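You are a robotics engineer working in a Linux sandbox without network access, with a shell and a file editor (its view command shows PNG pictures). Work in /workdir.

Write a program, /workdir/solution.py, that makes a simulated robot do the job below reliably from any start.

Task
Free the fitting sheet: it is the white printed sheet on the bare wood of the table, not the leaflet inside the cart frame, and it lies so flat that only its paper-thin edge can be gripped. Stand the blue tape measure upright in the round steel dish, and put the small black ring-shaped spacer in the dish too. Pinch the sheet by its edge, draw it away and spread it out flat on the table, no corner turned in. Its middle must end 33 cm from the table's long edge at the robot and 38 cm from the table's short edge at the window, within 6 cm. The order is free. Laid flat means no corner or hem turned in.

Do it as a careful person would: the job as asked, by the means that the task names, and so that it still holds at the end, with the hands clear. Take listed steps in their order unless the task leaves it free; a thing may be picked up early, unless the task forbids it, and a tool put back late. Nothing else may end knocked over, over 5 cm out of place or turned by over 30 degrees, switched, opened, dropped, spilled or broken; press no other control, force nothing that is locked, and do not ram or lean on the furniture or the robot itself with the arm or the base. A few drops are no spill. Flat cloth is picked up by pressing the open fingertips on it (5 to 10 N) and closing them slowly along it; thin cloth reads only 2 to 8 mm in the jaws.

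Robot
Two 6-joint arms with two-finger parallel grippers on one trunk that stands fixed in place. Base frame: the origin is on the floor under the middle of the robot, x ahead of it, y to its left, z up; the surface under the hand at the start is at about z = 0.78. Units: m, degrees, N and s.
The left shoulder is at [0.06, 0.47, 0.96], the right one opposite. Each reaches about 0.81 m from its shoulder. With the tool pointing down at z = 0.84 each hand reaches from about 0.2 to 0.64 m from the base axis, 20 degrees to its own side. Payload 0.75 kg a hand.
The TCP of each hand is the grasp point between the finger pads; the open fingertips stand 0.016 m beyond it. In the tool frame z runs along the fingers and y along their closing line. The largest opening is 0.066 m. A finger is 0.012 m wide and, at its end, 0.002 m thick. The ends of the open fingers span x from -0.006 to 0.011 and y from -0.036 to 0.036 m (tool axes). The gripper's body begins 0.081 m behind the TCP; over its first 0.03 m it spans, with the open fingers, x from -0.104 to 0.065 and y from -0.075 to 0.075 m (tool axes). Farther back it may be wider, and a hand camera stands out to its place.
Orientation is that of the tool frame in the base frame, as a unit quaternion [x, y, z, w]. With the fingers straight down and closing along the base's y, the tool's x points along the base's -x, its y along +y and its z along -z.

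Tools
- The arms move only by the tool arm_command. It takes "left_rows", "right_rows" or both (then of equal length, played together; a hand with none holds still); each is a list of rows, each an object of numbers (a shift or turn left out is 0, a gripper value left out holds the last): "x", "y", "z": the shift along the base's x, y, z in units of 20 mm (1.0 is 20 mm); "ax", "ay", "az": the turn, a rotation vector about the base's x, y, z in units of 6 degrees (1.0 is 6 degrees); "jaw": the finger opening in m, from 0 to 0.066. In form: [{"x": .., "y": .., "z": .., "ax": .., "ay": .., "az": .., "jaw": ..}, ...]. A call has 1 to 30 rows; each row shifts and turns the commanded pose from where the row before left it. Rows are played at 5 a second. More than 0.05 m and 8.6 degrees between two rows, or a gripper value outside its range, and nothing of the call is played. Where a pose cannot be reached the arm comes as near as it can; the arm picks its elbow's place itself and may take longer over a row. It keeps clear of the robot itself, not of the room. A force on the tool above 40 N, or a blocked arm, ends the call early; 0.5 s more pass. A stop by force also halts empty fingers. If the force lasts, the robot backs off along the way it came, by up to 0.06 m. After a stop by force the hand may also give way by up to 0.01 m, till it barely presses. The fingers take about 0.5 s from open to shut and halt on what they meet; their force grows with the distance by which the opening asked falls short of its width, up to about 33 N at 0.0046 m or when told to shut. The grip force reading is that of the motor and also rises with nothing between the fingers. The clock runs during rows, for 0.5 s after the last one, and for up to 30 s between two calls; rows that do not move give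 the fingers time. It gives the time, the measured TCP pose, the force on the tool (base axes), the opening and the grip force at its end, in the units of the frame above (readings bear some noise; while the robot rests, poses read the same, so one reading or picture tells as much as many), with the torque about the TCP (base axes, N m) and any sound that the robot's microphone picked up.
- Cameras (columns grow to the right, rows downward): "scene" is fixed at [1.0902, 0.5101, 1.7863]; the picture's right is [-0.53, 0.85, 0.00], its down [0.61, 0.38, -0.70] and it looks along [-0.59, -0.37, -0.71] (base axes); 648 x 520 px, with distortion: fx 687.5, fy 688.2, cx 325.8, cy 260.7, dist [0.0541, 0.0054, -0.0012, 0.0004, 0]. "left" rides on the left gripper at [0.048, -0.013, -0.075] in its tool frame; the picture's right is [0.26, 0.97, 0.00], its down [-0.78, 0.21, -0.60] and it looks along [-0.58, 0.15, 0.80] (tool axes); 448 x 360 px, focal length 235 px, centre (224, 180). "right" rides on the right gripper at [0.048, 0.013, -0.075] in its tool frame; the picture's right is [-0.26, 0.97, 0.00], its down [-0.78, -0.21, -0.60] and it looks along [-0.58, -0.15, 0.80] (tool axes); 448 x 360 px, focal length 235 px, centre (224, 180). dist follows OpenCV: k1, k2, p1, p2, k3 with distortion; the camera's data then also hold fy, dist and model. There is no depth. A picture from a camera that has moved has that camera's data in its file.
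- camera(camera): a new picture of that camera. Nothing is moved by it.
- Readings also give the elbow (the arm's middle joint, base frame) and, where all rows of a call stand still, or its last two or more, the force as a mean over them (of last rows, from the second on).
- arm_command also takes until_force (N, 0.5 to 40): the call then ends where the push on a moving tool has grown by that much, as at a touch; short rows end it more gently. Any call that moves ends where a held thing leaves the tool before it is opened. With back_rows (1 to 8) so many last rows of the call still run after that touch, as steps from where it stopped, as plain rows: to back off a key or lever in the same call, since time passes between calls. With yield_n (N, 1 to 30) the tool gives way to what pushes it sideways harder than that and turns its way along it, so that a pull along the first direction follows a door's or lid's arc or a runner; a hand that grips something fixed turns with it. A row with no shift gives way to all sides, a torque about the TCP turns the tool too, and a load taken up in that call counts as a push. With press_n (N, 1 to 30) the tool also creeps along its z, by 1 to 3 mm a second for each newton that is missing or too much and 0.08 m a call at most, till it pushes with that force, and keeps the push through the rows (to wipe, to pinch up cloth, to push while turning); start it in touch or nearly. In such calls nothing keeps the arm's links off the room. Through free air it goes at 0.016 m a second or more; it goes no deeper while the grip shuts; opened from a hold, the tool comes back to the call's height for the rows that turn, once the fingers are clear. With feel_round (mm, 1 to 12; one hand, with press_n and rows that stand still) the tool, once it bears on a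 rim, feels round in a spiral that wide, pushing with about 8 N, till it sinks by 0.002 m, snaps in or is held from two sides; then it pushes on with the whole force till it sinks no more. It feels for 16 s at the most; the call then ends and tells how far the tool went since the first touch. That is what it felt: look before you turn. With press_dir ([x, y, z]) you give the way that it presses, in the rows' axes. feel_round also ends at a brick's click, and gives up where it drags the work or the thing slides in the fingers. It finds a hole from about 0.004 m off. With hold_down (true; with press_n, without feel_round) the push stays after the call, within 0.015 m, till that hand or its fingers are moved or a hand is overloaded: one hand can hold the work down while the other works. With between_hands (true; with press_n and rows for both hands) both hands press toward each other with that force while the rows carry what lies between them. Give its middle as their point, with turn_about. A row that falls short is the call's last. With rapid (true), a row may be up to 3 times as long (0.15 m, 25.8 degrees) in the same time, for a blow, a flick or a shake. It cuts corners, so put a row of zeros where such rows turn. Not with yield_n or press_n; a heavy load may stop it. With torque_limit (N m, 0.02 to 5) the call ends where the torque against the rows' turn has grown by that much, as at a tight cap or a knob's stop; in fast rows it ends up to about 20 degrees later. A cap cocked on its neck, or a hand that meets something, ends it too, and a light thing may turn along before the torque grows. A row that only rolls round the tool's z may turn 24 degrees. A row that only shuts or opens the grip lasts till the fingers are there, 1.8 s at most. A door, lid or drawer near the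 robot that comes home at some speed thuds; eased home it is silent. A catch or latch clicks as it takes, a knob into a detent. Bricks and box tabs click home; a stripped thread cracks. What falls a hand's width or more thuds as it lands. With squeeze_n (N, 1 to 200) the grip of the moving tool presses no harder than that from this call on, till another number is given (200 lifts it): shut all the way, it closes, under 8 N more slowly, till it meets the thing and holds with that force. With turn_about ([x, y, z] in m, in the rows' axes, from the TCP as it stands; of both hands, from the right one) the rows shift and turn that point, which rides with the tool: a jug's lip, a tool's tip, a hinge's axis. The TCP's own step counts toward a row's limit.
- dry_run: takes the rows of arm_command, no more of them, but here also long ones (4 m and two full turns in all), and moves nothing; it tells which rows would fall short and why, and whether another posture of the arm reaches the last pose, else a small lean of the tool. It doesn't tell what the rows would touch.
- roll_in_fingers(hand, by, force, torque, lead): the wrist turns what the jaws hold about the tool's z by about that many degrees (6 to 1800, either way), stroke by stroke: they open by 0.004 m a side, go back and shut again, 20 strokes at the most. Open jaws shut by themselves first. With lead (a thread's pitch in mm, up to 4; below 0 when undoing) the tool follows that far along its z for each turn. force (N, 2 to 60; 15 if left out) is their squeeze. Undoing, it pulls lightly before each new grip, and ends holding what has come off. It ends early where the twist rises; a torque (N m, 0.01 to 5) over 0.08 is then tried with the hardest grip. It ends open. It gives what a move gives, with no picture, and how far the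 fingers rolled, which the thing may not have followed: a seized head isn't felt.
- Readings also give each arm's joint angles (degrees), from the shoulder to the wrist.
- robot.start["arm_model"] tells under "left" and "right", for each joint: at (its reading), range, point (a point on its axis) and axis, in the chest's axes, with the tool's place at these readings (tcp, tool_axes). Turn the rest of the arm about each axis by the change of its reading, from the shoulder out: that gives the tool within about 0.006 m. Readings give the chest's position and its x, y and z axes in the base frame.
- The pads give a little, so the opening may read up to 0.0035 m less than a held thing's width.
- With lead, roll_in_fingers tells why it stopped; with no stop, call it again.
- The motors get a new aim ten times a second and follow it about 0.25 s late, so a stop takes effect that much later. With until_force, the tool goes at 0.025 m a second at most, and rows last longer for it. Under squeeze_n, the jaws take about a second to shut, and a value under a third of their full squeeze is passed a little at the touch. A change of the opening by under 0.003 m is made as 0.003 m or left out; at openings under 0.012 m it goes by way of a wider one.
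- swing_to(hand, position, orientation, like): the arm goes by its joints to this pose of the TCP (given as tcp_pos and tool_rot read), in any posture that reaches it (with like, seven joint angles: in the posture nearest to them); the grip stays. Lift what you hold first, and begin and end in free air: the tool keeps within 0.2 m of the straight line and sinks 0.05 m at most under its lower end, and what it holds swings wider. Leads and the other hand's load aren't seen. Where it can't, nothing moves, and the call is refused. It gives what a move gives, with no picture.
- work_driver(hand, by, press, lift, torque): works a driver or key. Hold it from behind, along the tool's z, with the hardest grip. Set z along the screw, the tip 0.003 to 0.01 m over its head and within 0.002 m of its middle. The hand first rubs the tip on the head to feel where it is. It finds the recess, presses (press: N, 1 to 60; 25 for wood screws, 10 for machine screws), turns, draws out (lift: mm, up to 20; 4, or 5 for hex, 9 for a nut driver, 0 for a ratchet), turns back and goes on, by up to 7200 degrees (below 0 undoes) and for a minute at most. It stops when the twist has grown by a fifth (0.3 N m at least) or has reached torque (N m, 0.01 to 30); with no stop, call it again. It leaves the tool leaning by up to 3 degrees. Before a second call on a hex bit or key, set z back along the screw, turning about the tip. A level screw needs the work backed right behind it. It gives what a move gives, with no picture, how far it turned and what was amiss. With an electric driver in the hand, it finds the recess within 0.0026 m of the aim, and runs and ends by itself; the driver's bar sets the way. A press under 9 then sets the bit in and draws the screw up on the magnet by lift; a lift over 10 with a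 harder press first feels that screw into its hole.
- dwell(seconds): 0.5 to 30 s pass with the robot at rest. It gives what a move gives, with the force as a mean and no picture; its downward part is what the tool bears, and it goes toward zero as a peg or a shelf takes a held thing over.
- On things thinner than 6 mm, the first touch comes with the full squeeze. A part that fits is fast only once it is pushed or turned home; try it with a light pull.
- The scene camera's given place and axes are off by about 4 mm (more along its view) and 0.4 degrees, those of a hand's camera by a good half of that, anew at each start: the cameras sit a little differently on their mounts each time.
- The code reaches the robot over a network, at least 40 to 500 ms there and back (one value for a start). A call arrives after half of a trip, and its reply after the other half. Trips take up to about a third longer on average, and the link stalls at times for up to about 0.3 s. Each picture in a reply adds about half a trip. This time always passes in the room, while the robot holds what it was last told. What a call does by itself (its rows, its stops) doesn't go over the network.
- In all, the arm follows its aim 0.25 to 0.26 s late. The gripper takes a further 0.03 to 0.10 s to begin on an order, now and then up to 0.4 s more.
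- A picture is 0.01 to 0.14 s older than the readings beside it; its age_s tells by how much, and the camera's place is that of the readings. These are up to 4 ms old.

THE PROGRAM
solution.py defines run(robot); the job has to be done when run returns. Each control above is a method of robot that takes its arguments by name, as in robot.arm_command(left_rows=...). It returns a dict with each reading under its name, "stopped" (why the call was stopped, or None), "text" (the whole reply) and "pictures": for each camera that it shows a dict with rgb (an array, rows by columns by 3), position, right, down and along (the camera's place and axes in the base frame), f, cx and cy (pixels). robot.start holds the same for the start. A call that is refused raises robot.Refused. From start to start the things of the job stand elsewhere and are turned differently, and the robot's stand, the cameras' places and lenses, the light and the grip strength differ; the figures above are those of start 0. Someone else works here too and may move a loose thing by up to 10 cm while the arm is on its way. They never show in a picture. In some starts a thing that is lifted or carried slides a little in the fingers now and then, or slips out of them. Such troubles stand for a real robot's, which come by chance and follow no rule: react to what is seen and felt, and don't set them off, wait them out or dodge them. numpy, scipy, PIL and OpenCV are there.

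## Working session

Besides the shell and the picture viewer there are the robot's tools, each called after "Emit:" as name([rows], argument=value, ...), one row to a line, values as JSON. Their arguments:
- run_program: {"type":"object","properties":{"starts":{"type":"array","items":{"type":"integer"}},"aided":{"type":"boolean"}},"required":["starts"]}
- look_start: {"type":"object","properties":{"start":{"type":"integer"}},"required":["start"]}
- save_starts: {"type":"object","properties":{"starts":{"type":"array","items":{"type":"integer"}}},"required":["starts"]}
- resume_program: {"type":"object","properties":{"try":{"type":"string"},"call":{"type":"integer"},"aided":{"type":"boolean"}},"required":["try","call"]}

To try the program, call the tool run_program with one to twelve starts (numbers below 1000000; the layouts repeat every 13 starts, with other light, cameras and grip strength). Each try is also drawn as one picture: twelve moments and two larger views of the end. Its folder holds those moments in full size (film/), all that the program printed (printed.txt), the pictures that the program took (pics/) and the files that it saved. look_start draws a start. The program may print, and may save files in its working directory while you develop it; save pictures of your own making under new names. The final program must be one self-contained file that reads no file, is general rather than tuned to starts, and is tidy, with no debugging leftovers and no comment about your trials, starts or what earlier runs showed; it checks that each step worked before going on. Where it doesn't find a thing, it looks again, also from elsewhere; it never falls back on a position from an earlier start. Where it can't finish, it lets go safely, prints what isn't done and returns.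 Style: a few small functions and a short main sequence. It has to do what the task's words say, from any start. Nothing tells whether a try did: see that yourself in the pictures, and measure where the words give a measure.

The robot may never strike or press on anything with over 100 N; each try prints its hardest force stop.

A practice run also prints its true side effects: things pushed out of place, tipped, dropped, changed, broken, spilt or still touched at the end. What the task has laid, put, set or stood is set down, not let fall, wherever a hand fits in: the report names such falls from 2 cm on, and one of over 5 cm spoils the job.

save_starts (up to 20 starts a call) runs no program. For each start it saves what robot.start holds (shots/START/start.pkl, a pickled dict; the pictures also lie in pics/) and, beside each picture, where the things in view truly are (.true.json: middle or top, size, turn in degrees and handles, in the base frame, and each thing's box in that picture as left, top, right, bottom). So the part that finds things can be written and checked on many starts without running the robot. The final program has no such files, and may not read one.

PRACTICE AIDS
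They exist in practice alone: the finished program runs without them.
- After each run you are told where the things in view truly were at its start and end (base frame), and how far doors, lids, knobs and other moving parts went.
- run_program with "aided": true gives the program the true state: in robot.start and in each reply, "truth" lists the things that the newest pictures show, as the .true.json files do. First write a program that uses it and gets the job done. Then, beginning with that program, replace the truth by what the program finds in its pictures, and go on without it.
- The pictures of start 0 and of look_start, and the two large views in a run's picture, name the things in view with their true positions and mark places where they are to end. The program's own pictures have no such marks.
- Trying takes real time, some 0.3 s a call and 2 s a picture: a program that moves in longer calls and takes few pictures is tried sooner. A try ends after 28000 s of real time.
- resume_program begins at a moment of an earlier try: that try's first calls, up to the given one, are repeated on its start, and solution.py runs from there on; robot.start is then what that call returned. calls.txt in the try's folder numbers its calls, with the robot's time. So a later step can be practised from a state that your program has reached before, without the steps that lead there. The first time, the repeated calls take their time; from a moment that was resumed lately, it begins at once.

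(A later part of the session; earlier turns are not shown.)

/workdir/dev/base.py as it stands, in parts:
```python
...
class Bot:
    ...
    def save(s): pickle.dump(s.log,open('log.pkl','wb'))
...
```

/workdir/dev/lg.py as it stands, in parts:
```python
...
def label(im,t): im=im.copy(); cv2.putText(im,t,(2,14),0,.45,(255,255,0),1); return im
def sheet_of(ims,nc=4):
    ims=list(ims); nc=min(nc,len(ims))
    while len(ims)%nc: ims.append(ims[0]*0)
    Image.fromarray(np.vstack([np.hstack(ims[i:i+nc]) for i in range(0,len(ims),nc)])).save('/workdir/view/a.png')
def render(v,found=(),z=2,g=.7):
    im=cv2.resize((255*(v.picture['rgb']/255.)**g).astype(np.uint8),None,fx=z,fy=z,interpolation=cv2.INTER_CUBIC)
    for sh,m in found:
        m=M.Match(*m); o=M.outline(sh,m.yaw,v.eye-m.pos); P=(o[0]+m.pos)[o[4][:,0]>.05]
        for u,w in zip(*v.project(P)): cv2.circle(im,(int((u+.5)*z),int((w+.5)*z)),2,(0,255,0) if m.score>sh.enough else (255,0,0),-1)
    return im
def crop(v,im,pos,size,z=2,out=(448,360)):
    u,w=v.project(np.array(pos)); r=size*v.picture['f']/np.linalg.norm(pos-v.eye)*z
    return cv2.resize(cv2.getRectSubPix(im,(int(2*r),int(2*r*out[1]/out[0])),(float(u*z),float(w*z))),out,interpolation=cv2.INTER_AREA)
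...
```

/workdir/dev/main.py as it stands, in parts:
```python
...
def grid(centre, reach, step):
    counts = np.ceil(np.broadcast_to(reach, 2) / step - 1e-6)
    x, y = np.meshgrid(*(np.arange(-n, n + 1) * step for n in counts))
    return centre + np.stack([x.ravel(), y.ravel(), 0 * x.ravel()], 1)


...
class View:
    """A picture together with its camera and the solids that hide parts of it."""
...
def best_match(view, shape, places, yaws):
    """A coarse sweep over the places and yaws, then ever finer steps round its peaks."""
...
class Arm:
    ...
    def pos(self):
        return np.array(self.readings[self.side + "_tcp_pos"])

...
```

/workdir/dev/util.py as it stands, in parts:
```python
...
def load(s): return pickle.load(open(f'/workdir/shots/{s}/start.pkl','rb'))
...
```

Emit:
run_program(starts=[3018,3019,3020,3021,3022,3023,3024,3025,3026,3027,3028,3029])

```text
start 3018: the program ran to its end; ended at 389 s after 306 calls; force stops 0; side effects: none; picture: runs/106_start3018/film.png
truly, at the start (base frame, m): tape measure middle [0.375, 0.137, 0.814], turned -13.0 degrees; parts dish top [0.38, -0.14, 0.802], turned 90.0 degrees; wheel spacer middle [0.517, 0.082, 0.791], turned 149.0 degrees; wheel fitting sheet middle [0.415, 0.135, 0.78], its own corners [[0.533, 0.001, 0.78], [0.513, 0.284, 0.78], [0.297, 0.269, 0.78], [0.317, -0.014, 0.78]], 100% lying open; assembly table right end top [0.61, 0.14, 0.78], turned 90.0 degrees; steel parts dish middle [0.38, -0.14, 0.809], turned 90.0 degrees; lock nut middle [0.512, -0.218, 0.849], turned 90.0 degrees
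truly, at the end (base frame, m): tape measure middle [0.401, -0.134, 0.836], turned -84.0 degrees; wheel spacer middle [0.352, -0.139, 0.813], turned 74.0 degrees; wheel fitting sheet middle [0.578, 0.147, 0.78], its own corners [[0.682, 0.002, 0.78], [0.689, 0.286, 0.78], [0.473, 0.292, 0.78], [0.466, 0.008, 0.78]], 100% lying open; assembly table right end top [0.61, 0.14, 0.78], turned 90.0 degrees; steel parts dish middle [0.38, -0.14, 0.809], turned 90.0 degrees; lock nut middle [0.512, -0.218, 0.849], turned 90.0 degrees

start 3019: the program ran to its end; ended at 296 s after 204 calls; force stops 0; side effects: none; picture: runs/106_start3019/film.png
truly, at the start (base frame, m): tape measure middle [0.367, 0.205, 0.814], turned 169.0 degrees; parts dish top [0.38, -0.19, 0.802], turned 90.0 degrees; wheel spacer middle [0.479, 0.034, 0.791], turned 86.0 degrees; wheel fitting sheet middle [0.415, 0.085, 0.78], its own corners [[0.533, -0.049, 0.78], [0.513, 0.234, 0.78], [0.297, 0.219, 0.78], [0.317, -0.064, 0.78]], 100% lying open; assembly table right end top [0.61, 0.09, 0.78], turned 90.0 degrees; steel parts dish middle [0.38, -0.19, 0.809], turned 90.0 degrees; lock nut middle [0.513, -0.268, 0.849], turned 90.0 degrees
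truly, at the end (base frame, m): tape measure middle [0.394, -0.186, 0.836], turned 93.0 degrees; parts dish top [0.38, -0.188, 0.802], turned 93.0 degrees; wheel spacer middle [0.348, -0.186, 0.813], turned 37.0 degrees; wheel fitting sheet middle [0.574, 0.102, 0.78], its own corners [[0.681, -0.04, 0.78], [0.682, 0.244, 0.78], [0.466, 0.245, 0.78], [0.465, -0.039, 0.78]], 100% lying open; assembly table right end top [0.61, 0.09, 0.78], turned 90.0 degrees; steel parts dish middle [0.38, -0.188, 0.809], turned 93.0 degrees; lock nut middle [0.513, -0.268, 0.849], turned 90.0 degrees

start 3020: the program ran to its end; ended at 285 s after 247 calls; force stops 0; side effects: none; picture: runs/106_start3020/film.png
truly, at the start (base frame, m): tape measure middle [0.485, 0.204, 0.814], turned 78.0 degrees; parts dish top [0.38, -0.09, 0.802], turned 90.0 degrees; wheel spacer middle [0.473, 0.061, 0.791], turned 145.0 degrees; wheel fitting sheet middle [0.415, 0.185, 0.78], its own corners [[0.533, 0.051, 0.78], [0.513, 0.334, 0.78], [0.297, 0.319, 0.78], [0.317, 0.036, 0.78]], 100% lying open; assembly table right end top [0.61, 0.19, 0.78], turned 90.0 degrees; steel parts dish middle [0.38, -0.09, 0.809], turned 90.0 degrees; lock nut middle [0.512, -0.168, 0.849], turned 90.0 degrees; tow handle middle [0.763, 0.45, 0.793], turned 90.0 degrees
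truly, at the end (base frame, m): tape measure middle [0.396, -0.088, 0.836], turned 89.0 degrees; wheel spacer middle [0.349, -0.087, 0.813], turned 71.0 degrees; wheel fitting sheet middle [0.565, 0.191, 0.78], its own corners [[0.627, 0.024, 0.78], [0.709, 0.296, 0.78], [0.502, 0.358, 0.78], [0.42, 0.086, 0.78]], 100% lying open; assembly table right end top [0.61, 0.19, 0.78], turned 90.0 degrees; steel parts dish middle [0.38, -0.09, 0.809], turned 90.0 degrees; lock nut middle [0.333, -0.492, 0.849], turned 90.0 degrees; lock nut middle [0.512, -0.168, 0.849], turned 90.0 degrees

start 3021: the program ran to its end; ended at 355 s after 235 calls; force stops 0; side effects: none; picture: runs/106_start3021/film.png
truly, at the start (base frame, m): tape measure middle [0.333, 0.233, 0.814], turned 15.0 degrees; parts dish top [0.38, -0.14, 0.802], turned 90.0 degrees; wheel spacer middle [0.479, 0.004, 0.791], turned -67.0 degrees; wheel fitting sheet middle [0.415, 0.135, 0.78], its own corners [[0.533, 0.001, 0.78], [0.513, 0.284, 0.78], [0.297, 0.269, 0.78], [0.317, -0.014, 0.78]], 100% lying open; assembly table right end top [0.61, 0.14, 0.78], turned 90.0 degrees; steel parts dish middle [0.38, -0.14, 0.809], turned 90.0 degrees; lock nut middle [0.513, -0.218, 0.849], turned 90.0 degrees
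truly, at the end (base frame, m): tape measure middle [0.394, -0.135, 0.836], turned -90.0 degrees; wheel spacer middle [0.35, -0.137, 0.813], turned -114.0 degrees; wheel fitting sheet middle [0.573, 0.148, 0.78], its own corners [[0.681, 0.006, 0.78], [0.681, 0.29, 0.78], [0.465, 0.29, 0.78], [0.465, 0.006, 0.78]], 100% lying open; assembly table right end top [0.61, 0.14, 0.78], turned 90.0 degrees; steel parts dish middle [0.38, -0.14, 0.809], turned 90.0 degrees; lock nut middle [0.513, -0.218, 0.849], turned 90.0 degrees

start 3022: the program ran to its end; ended at 349 s after 267 calls; force stops 0; side effects: none; picture: runs/106_start3022/film.png
truly, at the start (base frame, m): tape measure middle [0.367, 0.173, 0.814], turned 39.0 degrees; parts dish top [0.38, -0.14, 0.802], turned 90.0 degrees; wheel spacer middle [0.377, 0.079, 0.791], turned 33.0 degrees; wheel fitting sheet middle [0.415, 0.135, 0.78], its own corners [[0.533, 0.001, 0.78], [0.513, 0.284, 0.78], [0.297, 0.269, 0.78], [0.317, -0.014, 0.78]], 100% lying open; assembly table right end top [0.61, 0.14, 0.78], turned 90.0 degrees; steel parts dish middle [0.38, -0.14, 0.809], turned 90.0 degrees; lock nut middle [0.512, -0.218, 0.849], turned 90.0 degrees
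truly, at the end (base frame, m): tape measure middle [0.396, -0.134, 0.836], turned -90.0 degrees; parts dish top [0.38, -0.14, 0.802], turned 90.0 degrees; wheel spacer middle [0.347, -0.138, 0.813], turned -23.0 degrees; wheel fitting sheet middle [0.575, 0.152, 0.78], its own corners [[0.681, 0.009, 0.78], [0.684, 0.293, 0.78], [0.468, 0.296, 0.78], [0.465, 0.012, 0.78]], 100% lying open; assembly table right end top [0.61, 0.14, 0.78], turned 90.0 degrees; steel parts dish middle [0.38, -0.14, 0.809], turned 90.0 degrees; lock nut middle [0.512, -0.218, 0.849], turned 90.0 degrees

start 3023: the program ran to its end; ended at 291 s after 250 calls; force stops 0; side effects: none; picture: runs/106_start3023/film.png
truly, at the start (base frame, m): tape measure middle [0.456, 0.156, 0.814], turned 43.0 degrees; parts dish top [0.38, -0.14, 0.802], turned 90.0 degrees; wheel spacer middle [0.474, 0.057, 0.791], turned -69.0 degrees; wheel fitting sheet middle [0.415, 0.135, 0.78], its own corners [[0.533, 0.001, 0.78], [0.513, 0.284, 0.78], [0.297, 0.269, 0.78], [0.317, -0.014, 0.78]], 100% lying open; assembly table right end top [0.61, 0.14, 0.78], turned 90.0 degrees; steel parts dish middle [0.38, -0.14, 0.809], turned 90.0 degrees; lock nut middle [0.512, -0.218, 0.849], turned 90.0 degrees; tow handle middle [0.763, 0.4, 0.793], turned 90.0 degrees
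truly, at the end (base frame, m): tape measure middle [0.395, -0.132, 0.836], turned -95.0 degrees; wheel spacer middle [0.348, -0.136, 0.813], turned -131.0 degrees; wheel fitting sheet middle [0.572, 0.143, 0.78], its own corners [[0.68, 0.001, 0.78], [0.679, 0.285, 0.78], [0.463, 0.285, 0.78], [0.464, 0.001, 0.78]], 100% lying open; assembly table right end top [0.61, 0.14, 0.78], turned 90.0 degrees; steel parts dish middle [0.38, -0.14, 0.809], turned 90.0 degrees; lock nut middle [0.512, -0.218, 0.849], turned 90.0 degrees

start 3024: the program ran to its end; ended at 287 s after 210 calls; force stops 0; side effects: none; picture: runs/106_start3024/film.png
truly, at the start (base frame, m): tape measure middle [0.332, 0.044, 0.814], turned -81.0 degrees; parts dish top [0.38, -0.19, 0.802], turned 90.0 degrees; wheel spacer middle [0.429, 0.102, 0.791], turned 131.0 degrees; wheel fitting sheet middle [0.415, 0.085, 0.78], its own corners [[0.533, -0.049, 0.78], [0.513, 0.234, 0.78], [0.297, 0.219, 0.78], [0.317, -0.064, 0.78]], 100% lying open; assembly table right end top [0.61, 0.09, 0.78], turned 90.0 degrees; steel parts dish middle [0.38, -0.19, 0.809], turned 90.0 degrees; lock nut middle [0.512, -0.268, 0.849], turned 90.0 degrees; tow handle middle [0.763, 0.35, 0.793], turned 90.0 degrees
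truly, at the end (base frame, m): tape measure middle [0.392, -0.191, 0.836], turned -93.0 degrees; parts dish top [0.38, -0.19, 0.802], turned 90.0 degrees; wheel spacer middle [0.349, -0.187, 0.813], turned 64.0 degrees; wheel fitting sheet middle [0.572, 0.095, 0.78], its own corners [[0.68, -0.047, 0.78], [0.679, 0.237, 0.78], [0.463, 0.236, 0.78], [0.464, -0.048, 0.78]], 100% lying open; assembly table right end top [0.61, 0.09, 0.78], turned 90.0 degrees; steel parts dish middle [0.38, -0.19, 0.809], turned 90.0 degrees; lock nut middle [0.512, -0.268, 0.849], turned 90.0 degrees

start 3025: the program ran to its end; ended at 401 s after 273 calls; force stops 0; side effects: none; picture: runs/106_start3025/film.png
truly, at the start (base frame, m): tape measure middle [0.349, 0.246, 0.814], turned -165.0 degrees; parts dish top [0.38, -0.14, 0.802], turned 90.0 degrees; wheel spacer middle [0.364, 0.129, 0.791], turned -128.0 degrees; wheel fitting sheet middle [0.415, 0.135, 0.78], its own corners [[0.533, 0.001, 0.78], [0.513, 0.284, 0.78], [0.297, 0.269, 0.78], [0.317, -0.014, 0.78]], 100% lying open; assembly table right end top [0.61, 0.14, 0.78], turned 90.0 degrees; steel parts dish middle [0.38, -0.14, 0.809], turned 90.0 degrees; lock nut middle [0.512, -0.218, 0.849], turned 90.0 degrees
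truly, at the end (base frame, m): tape measure middle [0.401, -0.136, 0.836], turned 89.0 degrees; wheel spacer middle [0.347, -0.131, 0.813], turned 176.0 degrees; wheel fitting sheet middle [0.568, 0.149, 0.78], its own corners [[0.673, 0.004, 0.78], [0.679, 0.288, 0.78], [0.463, 0.293, 0.78], [0.457, 0.009, 0.78]], 100% lying open; assembly table right end top [0.61, 0.14, 0.78], turned 90.0 degrees; steel parts dish middle [0.38, -0.14, 0.809], turned 90.0 degrees; lock nut middle [0.512, -0.218, 0.849], turned 90.0 degrees

start 3026: the program ran to its end; ended at 344 s after 254 calls; force stops 0; side effects: none; picture: runs/106_start3026/film.png
truly, at the start (base frame, m): tape measure middle [0.307, 0.281, 0.814], turned 45.0 degrees; parts dish top [0.38, -0.09, 0.802], turned 90.0 degrees; wheel spacer middle [0.513, 0.054, 0.791], turned 73.0 degrees; wheel fitting sheet middle [0.415, 0.185, 0.78], its own corners [[0.533, 0.051, 0.78], [0.513, 0.334, 0.78], [0.297, 0.319, 0.78], [0.317, 0.036, 0.78]], 100% lying open; assembly table right end top [0.61, 0.19, 0.78], turned 90.0 degrees; steel parts dish middle [0.38, -0.09, 0.809], turned 90.0 degrees; lock nut middle [0.513, -0.168, 0.849], turned 90.0 degrees; tow handle middle [0.762, 0.45, 0.793], turned 90.0 degrees
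truly, at the end (base frame, m): tape measure middle [0.398, -0.085, 0.836], turned -87.0 degrees; wheel spacer middle [0.346, -0.082, 0.813], turned -20.0 degrees; wheel fitting sheet middle [0.583, 0.212, 0.78], its own corners [[0.699, 0.076, 0.78], [0.683, 0.36, 0.78], [0.468, 0.348, 0.78], [0.484, 0.064, 0.78]], 100% lying open; assembly table right end top [0.61, 0.19, 0.78], turned 90.0 degrees; steel parts dish middle [0.38, -0.09, 0.809], turned 90.0 degrees; lock nut middle [0.333, -0.492, 0.849], turned 90.0 degrees; lock nut middle [0.513, -0.168, 0.849], turned 90.0 degrees

start 3027: the program ran to its end; ended at 261 s after 233 calls; force stops 0; side effects: none; picture: runs/106_start3027/film.png
truly, at the start (base frame, m): tape measure middle [0.435, 0.221, 0.814], turned 177.0 degrees; parts dish top [0.38, -0.14, 0.802], turned 90.0 degrees; wheel spacer middle [0.332, 0.072, 0.791], turned 63.0 degrees; wheel fitting sheet middle [0.415, 0.135, 0.78], its own corners [[0.533, 0.001, 0.78], [0.513, 0.284, 0.78], [0.297, 0.269, 0.78], [0.317, -0.014, 0.78]], 100% lying open; assembly table right end top [0.61, 0.14, 0.78], turned 90.0 degrees; steel parts dish middle [0.38, -0.14, 0.809], turned 90.0 degrees; lock nut middle [0.512, -0.218, 0.849], turned 90.0 degrees; tow handle middle [0.763, 0.4, 0.793], turned 90.0 degrees
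truly, at the end (base frame, m): tape measure middle [0.397, -0.135, 0.836], turned 92.0 degrees; wheel spacer middle [0.351, -0.133, 0.813], turned -2.0 degrees; wheel fitting sheet middle [0.575, 0.165, 0.78], its own corners [[0.691, 0.029, 0.78], [0.675, 0.313, 0.78], [0.459, 0.3, 0.78], [0.475, 0.017, 0.78]], 100% lying open; assembly table right end top [0.61, 0.14, 0.78], turned 90.0 degrees; steel parts dish middle [0.38, -0.14, 0.809], turned 90.0 degrees; lock nut middle [0.512, -0.218, 0.849], turned 90.0 degrees; lock nut middle [0.333, -0.542, 0.849], turned 90.0 degrees

start 3028: the program ran to its end; ended at 305 s after 244 calls; force stops 0; side effects: none; picture: runs/106_start3028/film.png
truly, at the start (base frame, m): tape measure middle [0.423, 0.082, 0.814], turned -57.0 degrees; parts dish top [0.38, -0.14, 0.802], turned 90.0 degrees; wheel spacer middle [0.459, 0.16, 0.791], turned 158.0 degrees; wheel fitting sheet middle [0.415, 0.135, 0.78], its own corners [[0.533, 0.001, 0.78], [0.513, 0.284, 0.78], [0.297, 0.269, 0.78], [0.317, -0.014, 0.78]], 100% lying open; assembly table right end top [0.61, 0.14, 0.78], turned 90.0 degrees; steel parts dish middle [0.38, -0.14, 0.809], turned 90.0 degrees; lock nut middle [0.512, -0.218, 0.849], turned 90.0 degrees; tow handle middle [0.763, 0.4, 0.793], turned 90.0 degrees
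truly, at the end (base frame, m): tape measure middle [0.395, -0.127, 0.836], turned -85.0 degrees; wheel spacer middle [0.343, -0.134, 0.813], turned 84.0 degrees; wheel fitting sheet middle [0.572, 0.145, 0.78], its own corners [[0.682, 0.005, 0.78], [0.678, 0.289, 0.78], [0.462, 0.286, 0.78], [0.466, 0.002, 0.78]], 100% lying open; assembly table right end top [0.61, 0.14, 0.78], turned 90.0 degrees; steel parts dish middle [0.38, -0.139, 0.809], turned 91.0 degrees; lock nut middle [0.512, -0.218, 0.849], turned 90.0 degrees

start 3029: the program ran to its end; ended at 269 s after 235 calls; force stops 0; side effects: none; picture: runs/106_start3029/film.png
truly, at the start (base frame, m): tape measure middle [0.447, 0.099, 0.814], turned -138.0 degrees; parts dish top [0.38, -0.14, 0.802], turned 90.0 degrees; wheel spacer middle [0.373, 0.06, 0.791], turned -141.0 degrees; wheel fitting sheet middle [0.415, 0.135, 0.78], its own corners [[0.533, 0.001, 0.78], [0.513, 0.284, 0.78], [0.297, 0.269, 0.78], [0.317, -0.014, 0.78]], 100% lying open; assembly table right end top [0.61, 0.14, 0.78], turned 90.0 degrees; steel parts dish middle [0.38, -0.14, 0.809], turned 90.0 degrees; lock nut middle [0.512, -0.218, 0.849], turned 90.0 degrees; tow handle middle [0.763, 0.4, 0.793], turned 90.0 degrees
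truly, at the end (base frame, m): tape measure middle [0.399, -0.148, 0.836], turned 89.0 degrees; wheel spacer middle [0.348, -0.137, 0.813], turned 159.0 degrees; wheel fitting sheet middle [0.57, 0.149, 0.78], its own corners [[0.676, 0.006, 0.78], [0.679, 0.29, 0.78], [0.463, 0.292, 0.78], [0.46, 0.008, 0.78]], 100% lying open; assembly table right end top [0.61, 0.14, 0.78], turned 90.0 degrees; steel parts dish middle [0.38, -0.14, 0.809], turned 90.0 degrees; lock nut middle [0.512, -0.218, 0.849], turned 90.0 degrees; lock nut middle [0.333, -0.542, 0.849], turned 90.0 degrees
```

```bash
cd /workdir && cmp solution.py dev/main.py && for r in runs/106_*; do echo -n "$r: $(cat $r/printed.txt | wc -c) "; done; echo; head -5 runs/106_start3020/calls.txt | cut -c1-300; tail -32 runs/106_start3020/calls.txt | cut -c1-220; ls runs/106_start3020/pics | tail -15; python3 - <<'E'
import glob
from PIL import Image, ImageDraw
ims=[]
for r in sorted(glob.glob('runs/106_*')):
    f=sorted(glob.glob(r+'/film/*.png'))[-1]; im=Image.open(f).convert('RGB'); im=im.resize((480,int(480*im.height/im.width)),Image.LANCZOS); ImageDraw.Draw(im).text((4,4),r[-4:],fill=(255,255,0)); ims.append(im)
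w,h=ims[0].size; S=Image.new('RGB',(4*w,3*h))
for i,im in enumerate(ims): S.paste(im,(i%4*w,i//4*h))
S.save('view/a.png')
E
```

```text
runs/106_start3018: 0 runs/106_start3019: 0 runs/106_start3020: 0 runs/106_start3021: 0 runs/106_start3022: 0 runs/106_start3023: 0 runs/106_start3024: 0 runs/106_start3025: 0 runs/106_start3026: 0 runs/106_start3027: 0 runs/106_start3028: 0 runs/106_start3029: 0 
1 2.6 s arm_command
2 5.2 s arm_command
3 5.2 s camera
4 5.7 s camera
5 6.1 s camera
216 250.9 s camera
217 252.1 s arm_command
218 252.2 s camera
219 253.2 s arm_command
220 254.3 s arm_command
221 255.6 s arm_command
222 257.5 s arm_command
223 257.6 s camera
224 259.2 s arm_command
225 260.8 s arm_command
226 262.4 s arm_command
227 262.5 s camera
228 264.0 s arm_command
229 264.8 s arm_command
230 264.9 s camera
231 266.7 s arm_command
232 266.8 s camera
233 268.6 s arm_command
234 268.7 s camera
235 270.5 s arm_command
236 270.6 s camera
237 272.6 s arm_command
238 275.2 s arm_command
239 277.2 s arm_command
240 278.1 s arm_command
241 279.3 s arm_command
242 283.5 s arm_command
243 283.6 s camera
244 284.1 s camera
245 284.3 s camera
246 284.5 s camera
247 284.7 s camera
259_scene.png
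261_scene.json
261_scene.png
263_scene.json
263_scene.png
270_scene.json
270_scene.png
271_scene.json
271_scene.png
272_scene.json
272_scene.png
273_scene.json
273_scene.png
274_scene.json
274_scene.png
```

View /workdir/view/a.png

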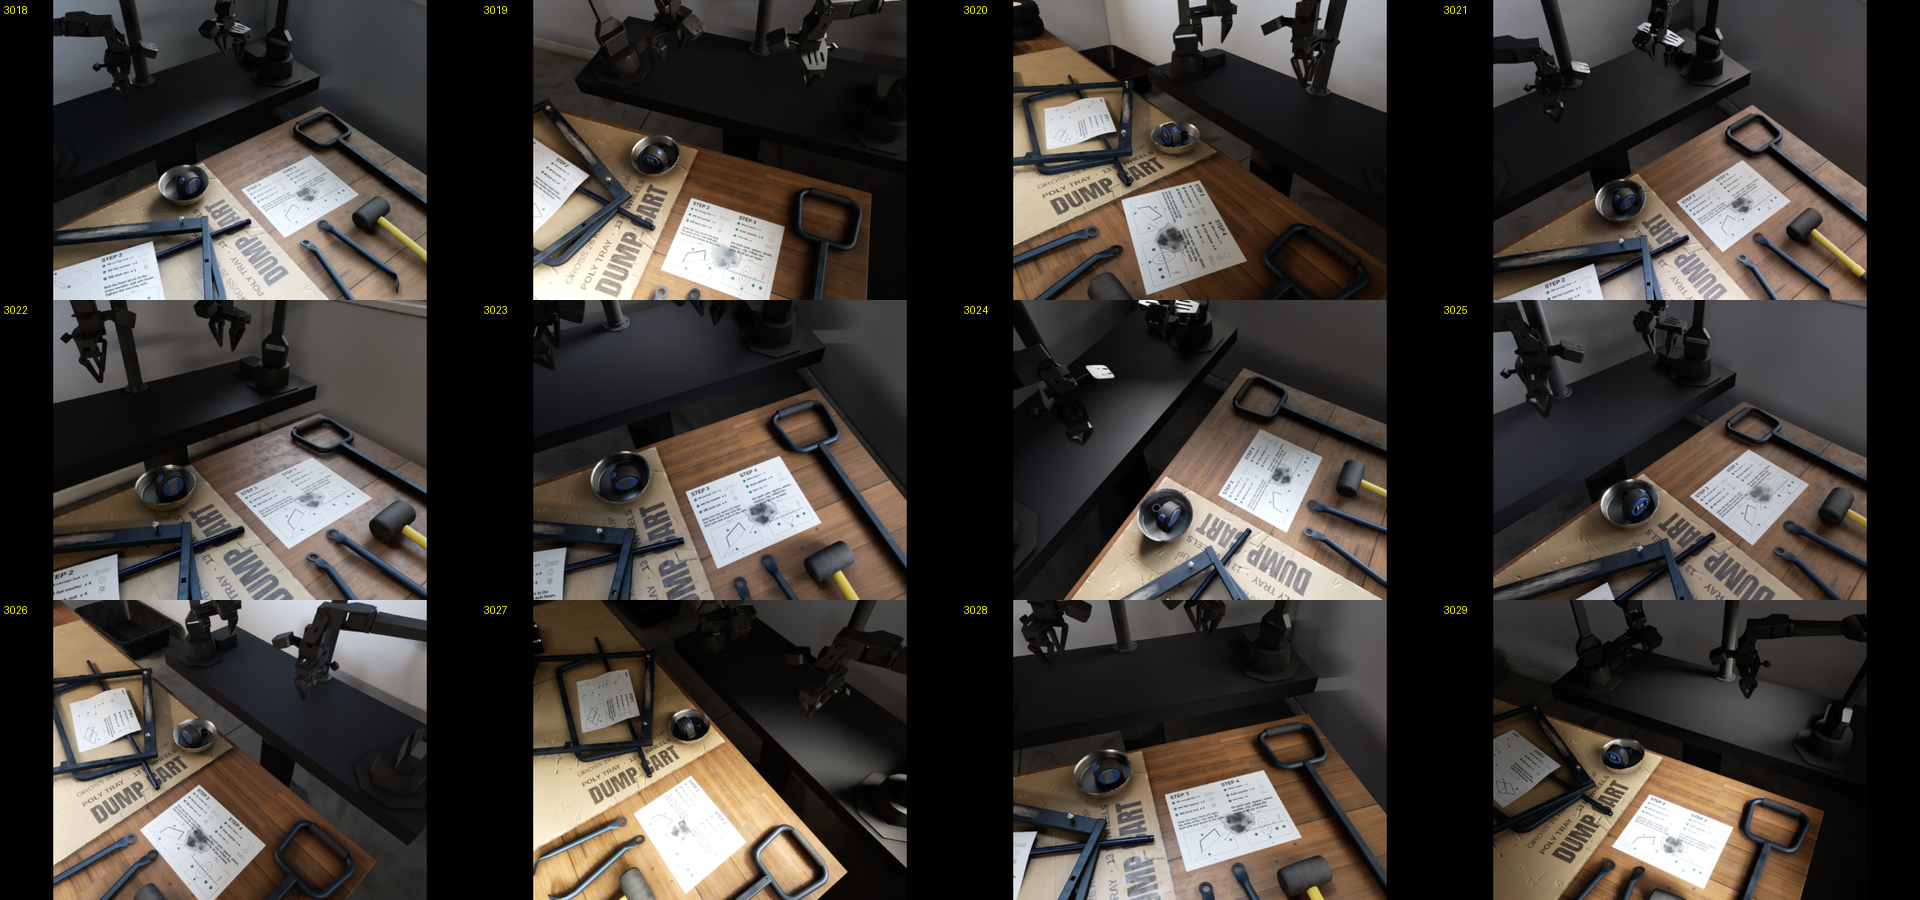

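```bash
cd /workdir && cat > dev/t58.py <<'E'
import sys,glob,json; sys.path.insert(0,'/workdir/dev')
from lg import *
ims=[]
for r in sys.argv[1:]:
    F=sorted(glob.glob(f'runs/{r}/pics/*_scene.png'))[-10:-4]
    for f in F:
        p=json.load(open(f[:-3]+'json')); p['rgb']=np.array(Image.open(f).convert('RGB')); v=M.View(p)
        ms=[M.best_match(v,M.SHEET,M.grid(np.array([.47,.2,.78]),np.array([.16,.08]),.012),np.arange(-30,31,5.))]
        print(f[-28:],ms[0].pos[:2].round(3),round(ms[0].yaw),round(ms[0].score,2))
        ims.append(label(crop(v,render(v,[(M.SHEET,ms[0])],g=.8),np.array([.47,.2,.78]),.3,out=(320,300)),f[-13:-10]))
sheet_of(ims,6)
E
cat runs/106_start3020/pics/274_scene.json | tr -d ' \n' | cut -c1-400; echo; python3 dev/t58.py 106_start3020 106_start3026 106_start3027
```

```text
{"position":[0.8584,0.6567,1.3776],"right":[-0.793,0.6093,0.0],"down":[0.3446,0.4485,-0.8247],"along":[-0.5024,-0.6539,-0.5656],"f":584.4,"cx":325.8,"cy":260.7,"fy":585.1,"dist":[0.0541,0.0054,-0.0012,0.0004,0],"model":"radial","age_s":0.104}

start3020/pics/254_scene.png [0.365 0.186] 10 0.72
start3020/pics/257_scene.png [0.37  0.182] 3 0.7
start3020/pics/259_scene.png [0.396 0.178] -10 0.78
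start3020/pics/261_scene.png [0.434 0.174] -16 0.72
start3020/pics/263_scene.png [0.489 0.176] -20 0.74
start3020/pics/270_scene.png [0.564 0.183] -17 0.92
start3026/pics/265_scene.png [0.359 0.185] 3 0.75
start3026/pics/268_scene.png [0.372 0.18 ] -4 0.81
start3026/pics/270_scene.png [0.414 0.184] -5 0.79
start3026/pics/272_scene.png [0.482 0.206] 0 0.86
start3026/pics/274_scene.png [0.533 0.208] 1 0.87
start3026/pics/281_scene.png [0.585 0.212] 3 0.88
start3027/pics/238_scene.png [0.343 0.134] -2 0.75
start3027/pics/241_scene.png [0.354 0.132] -6 0.85
start3027/pics/244_scene.png [0.414 0.148] -4 0.84
start3027/pics/246_scene.png [0.476 0.154] 0 0.87
start3027/pics/248_scene.png [0.53  0.159] 1 0.88
start3027/pics/255_scene.png [0.574 0.158] 3 0.9
```

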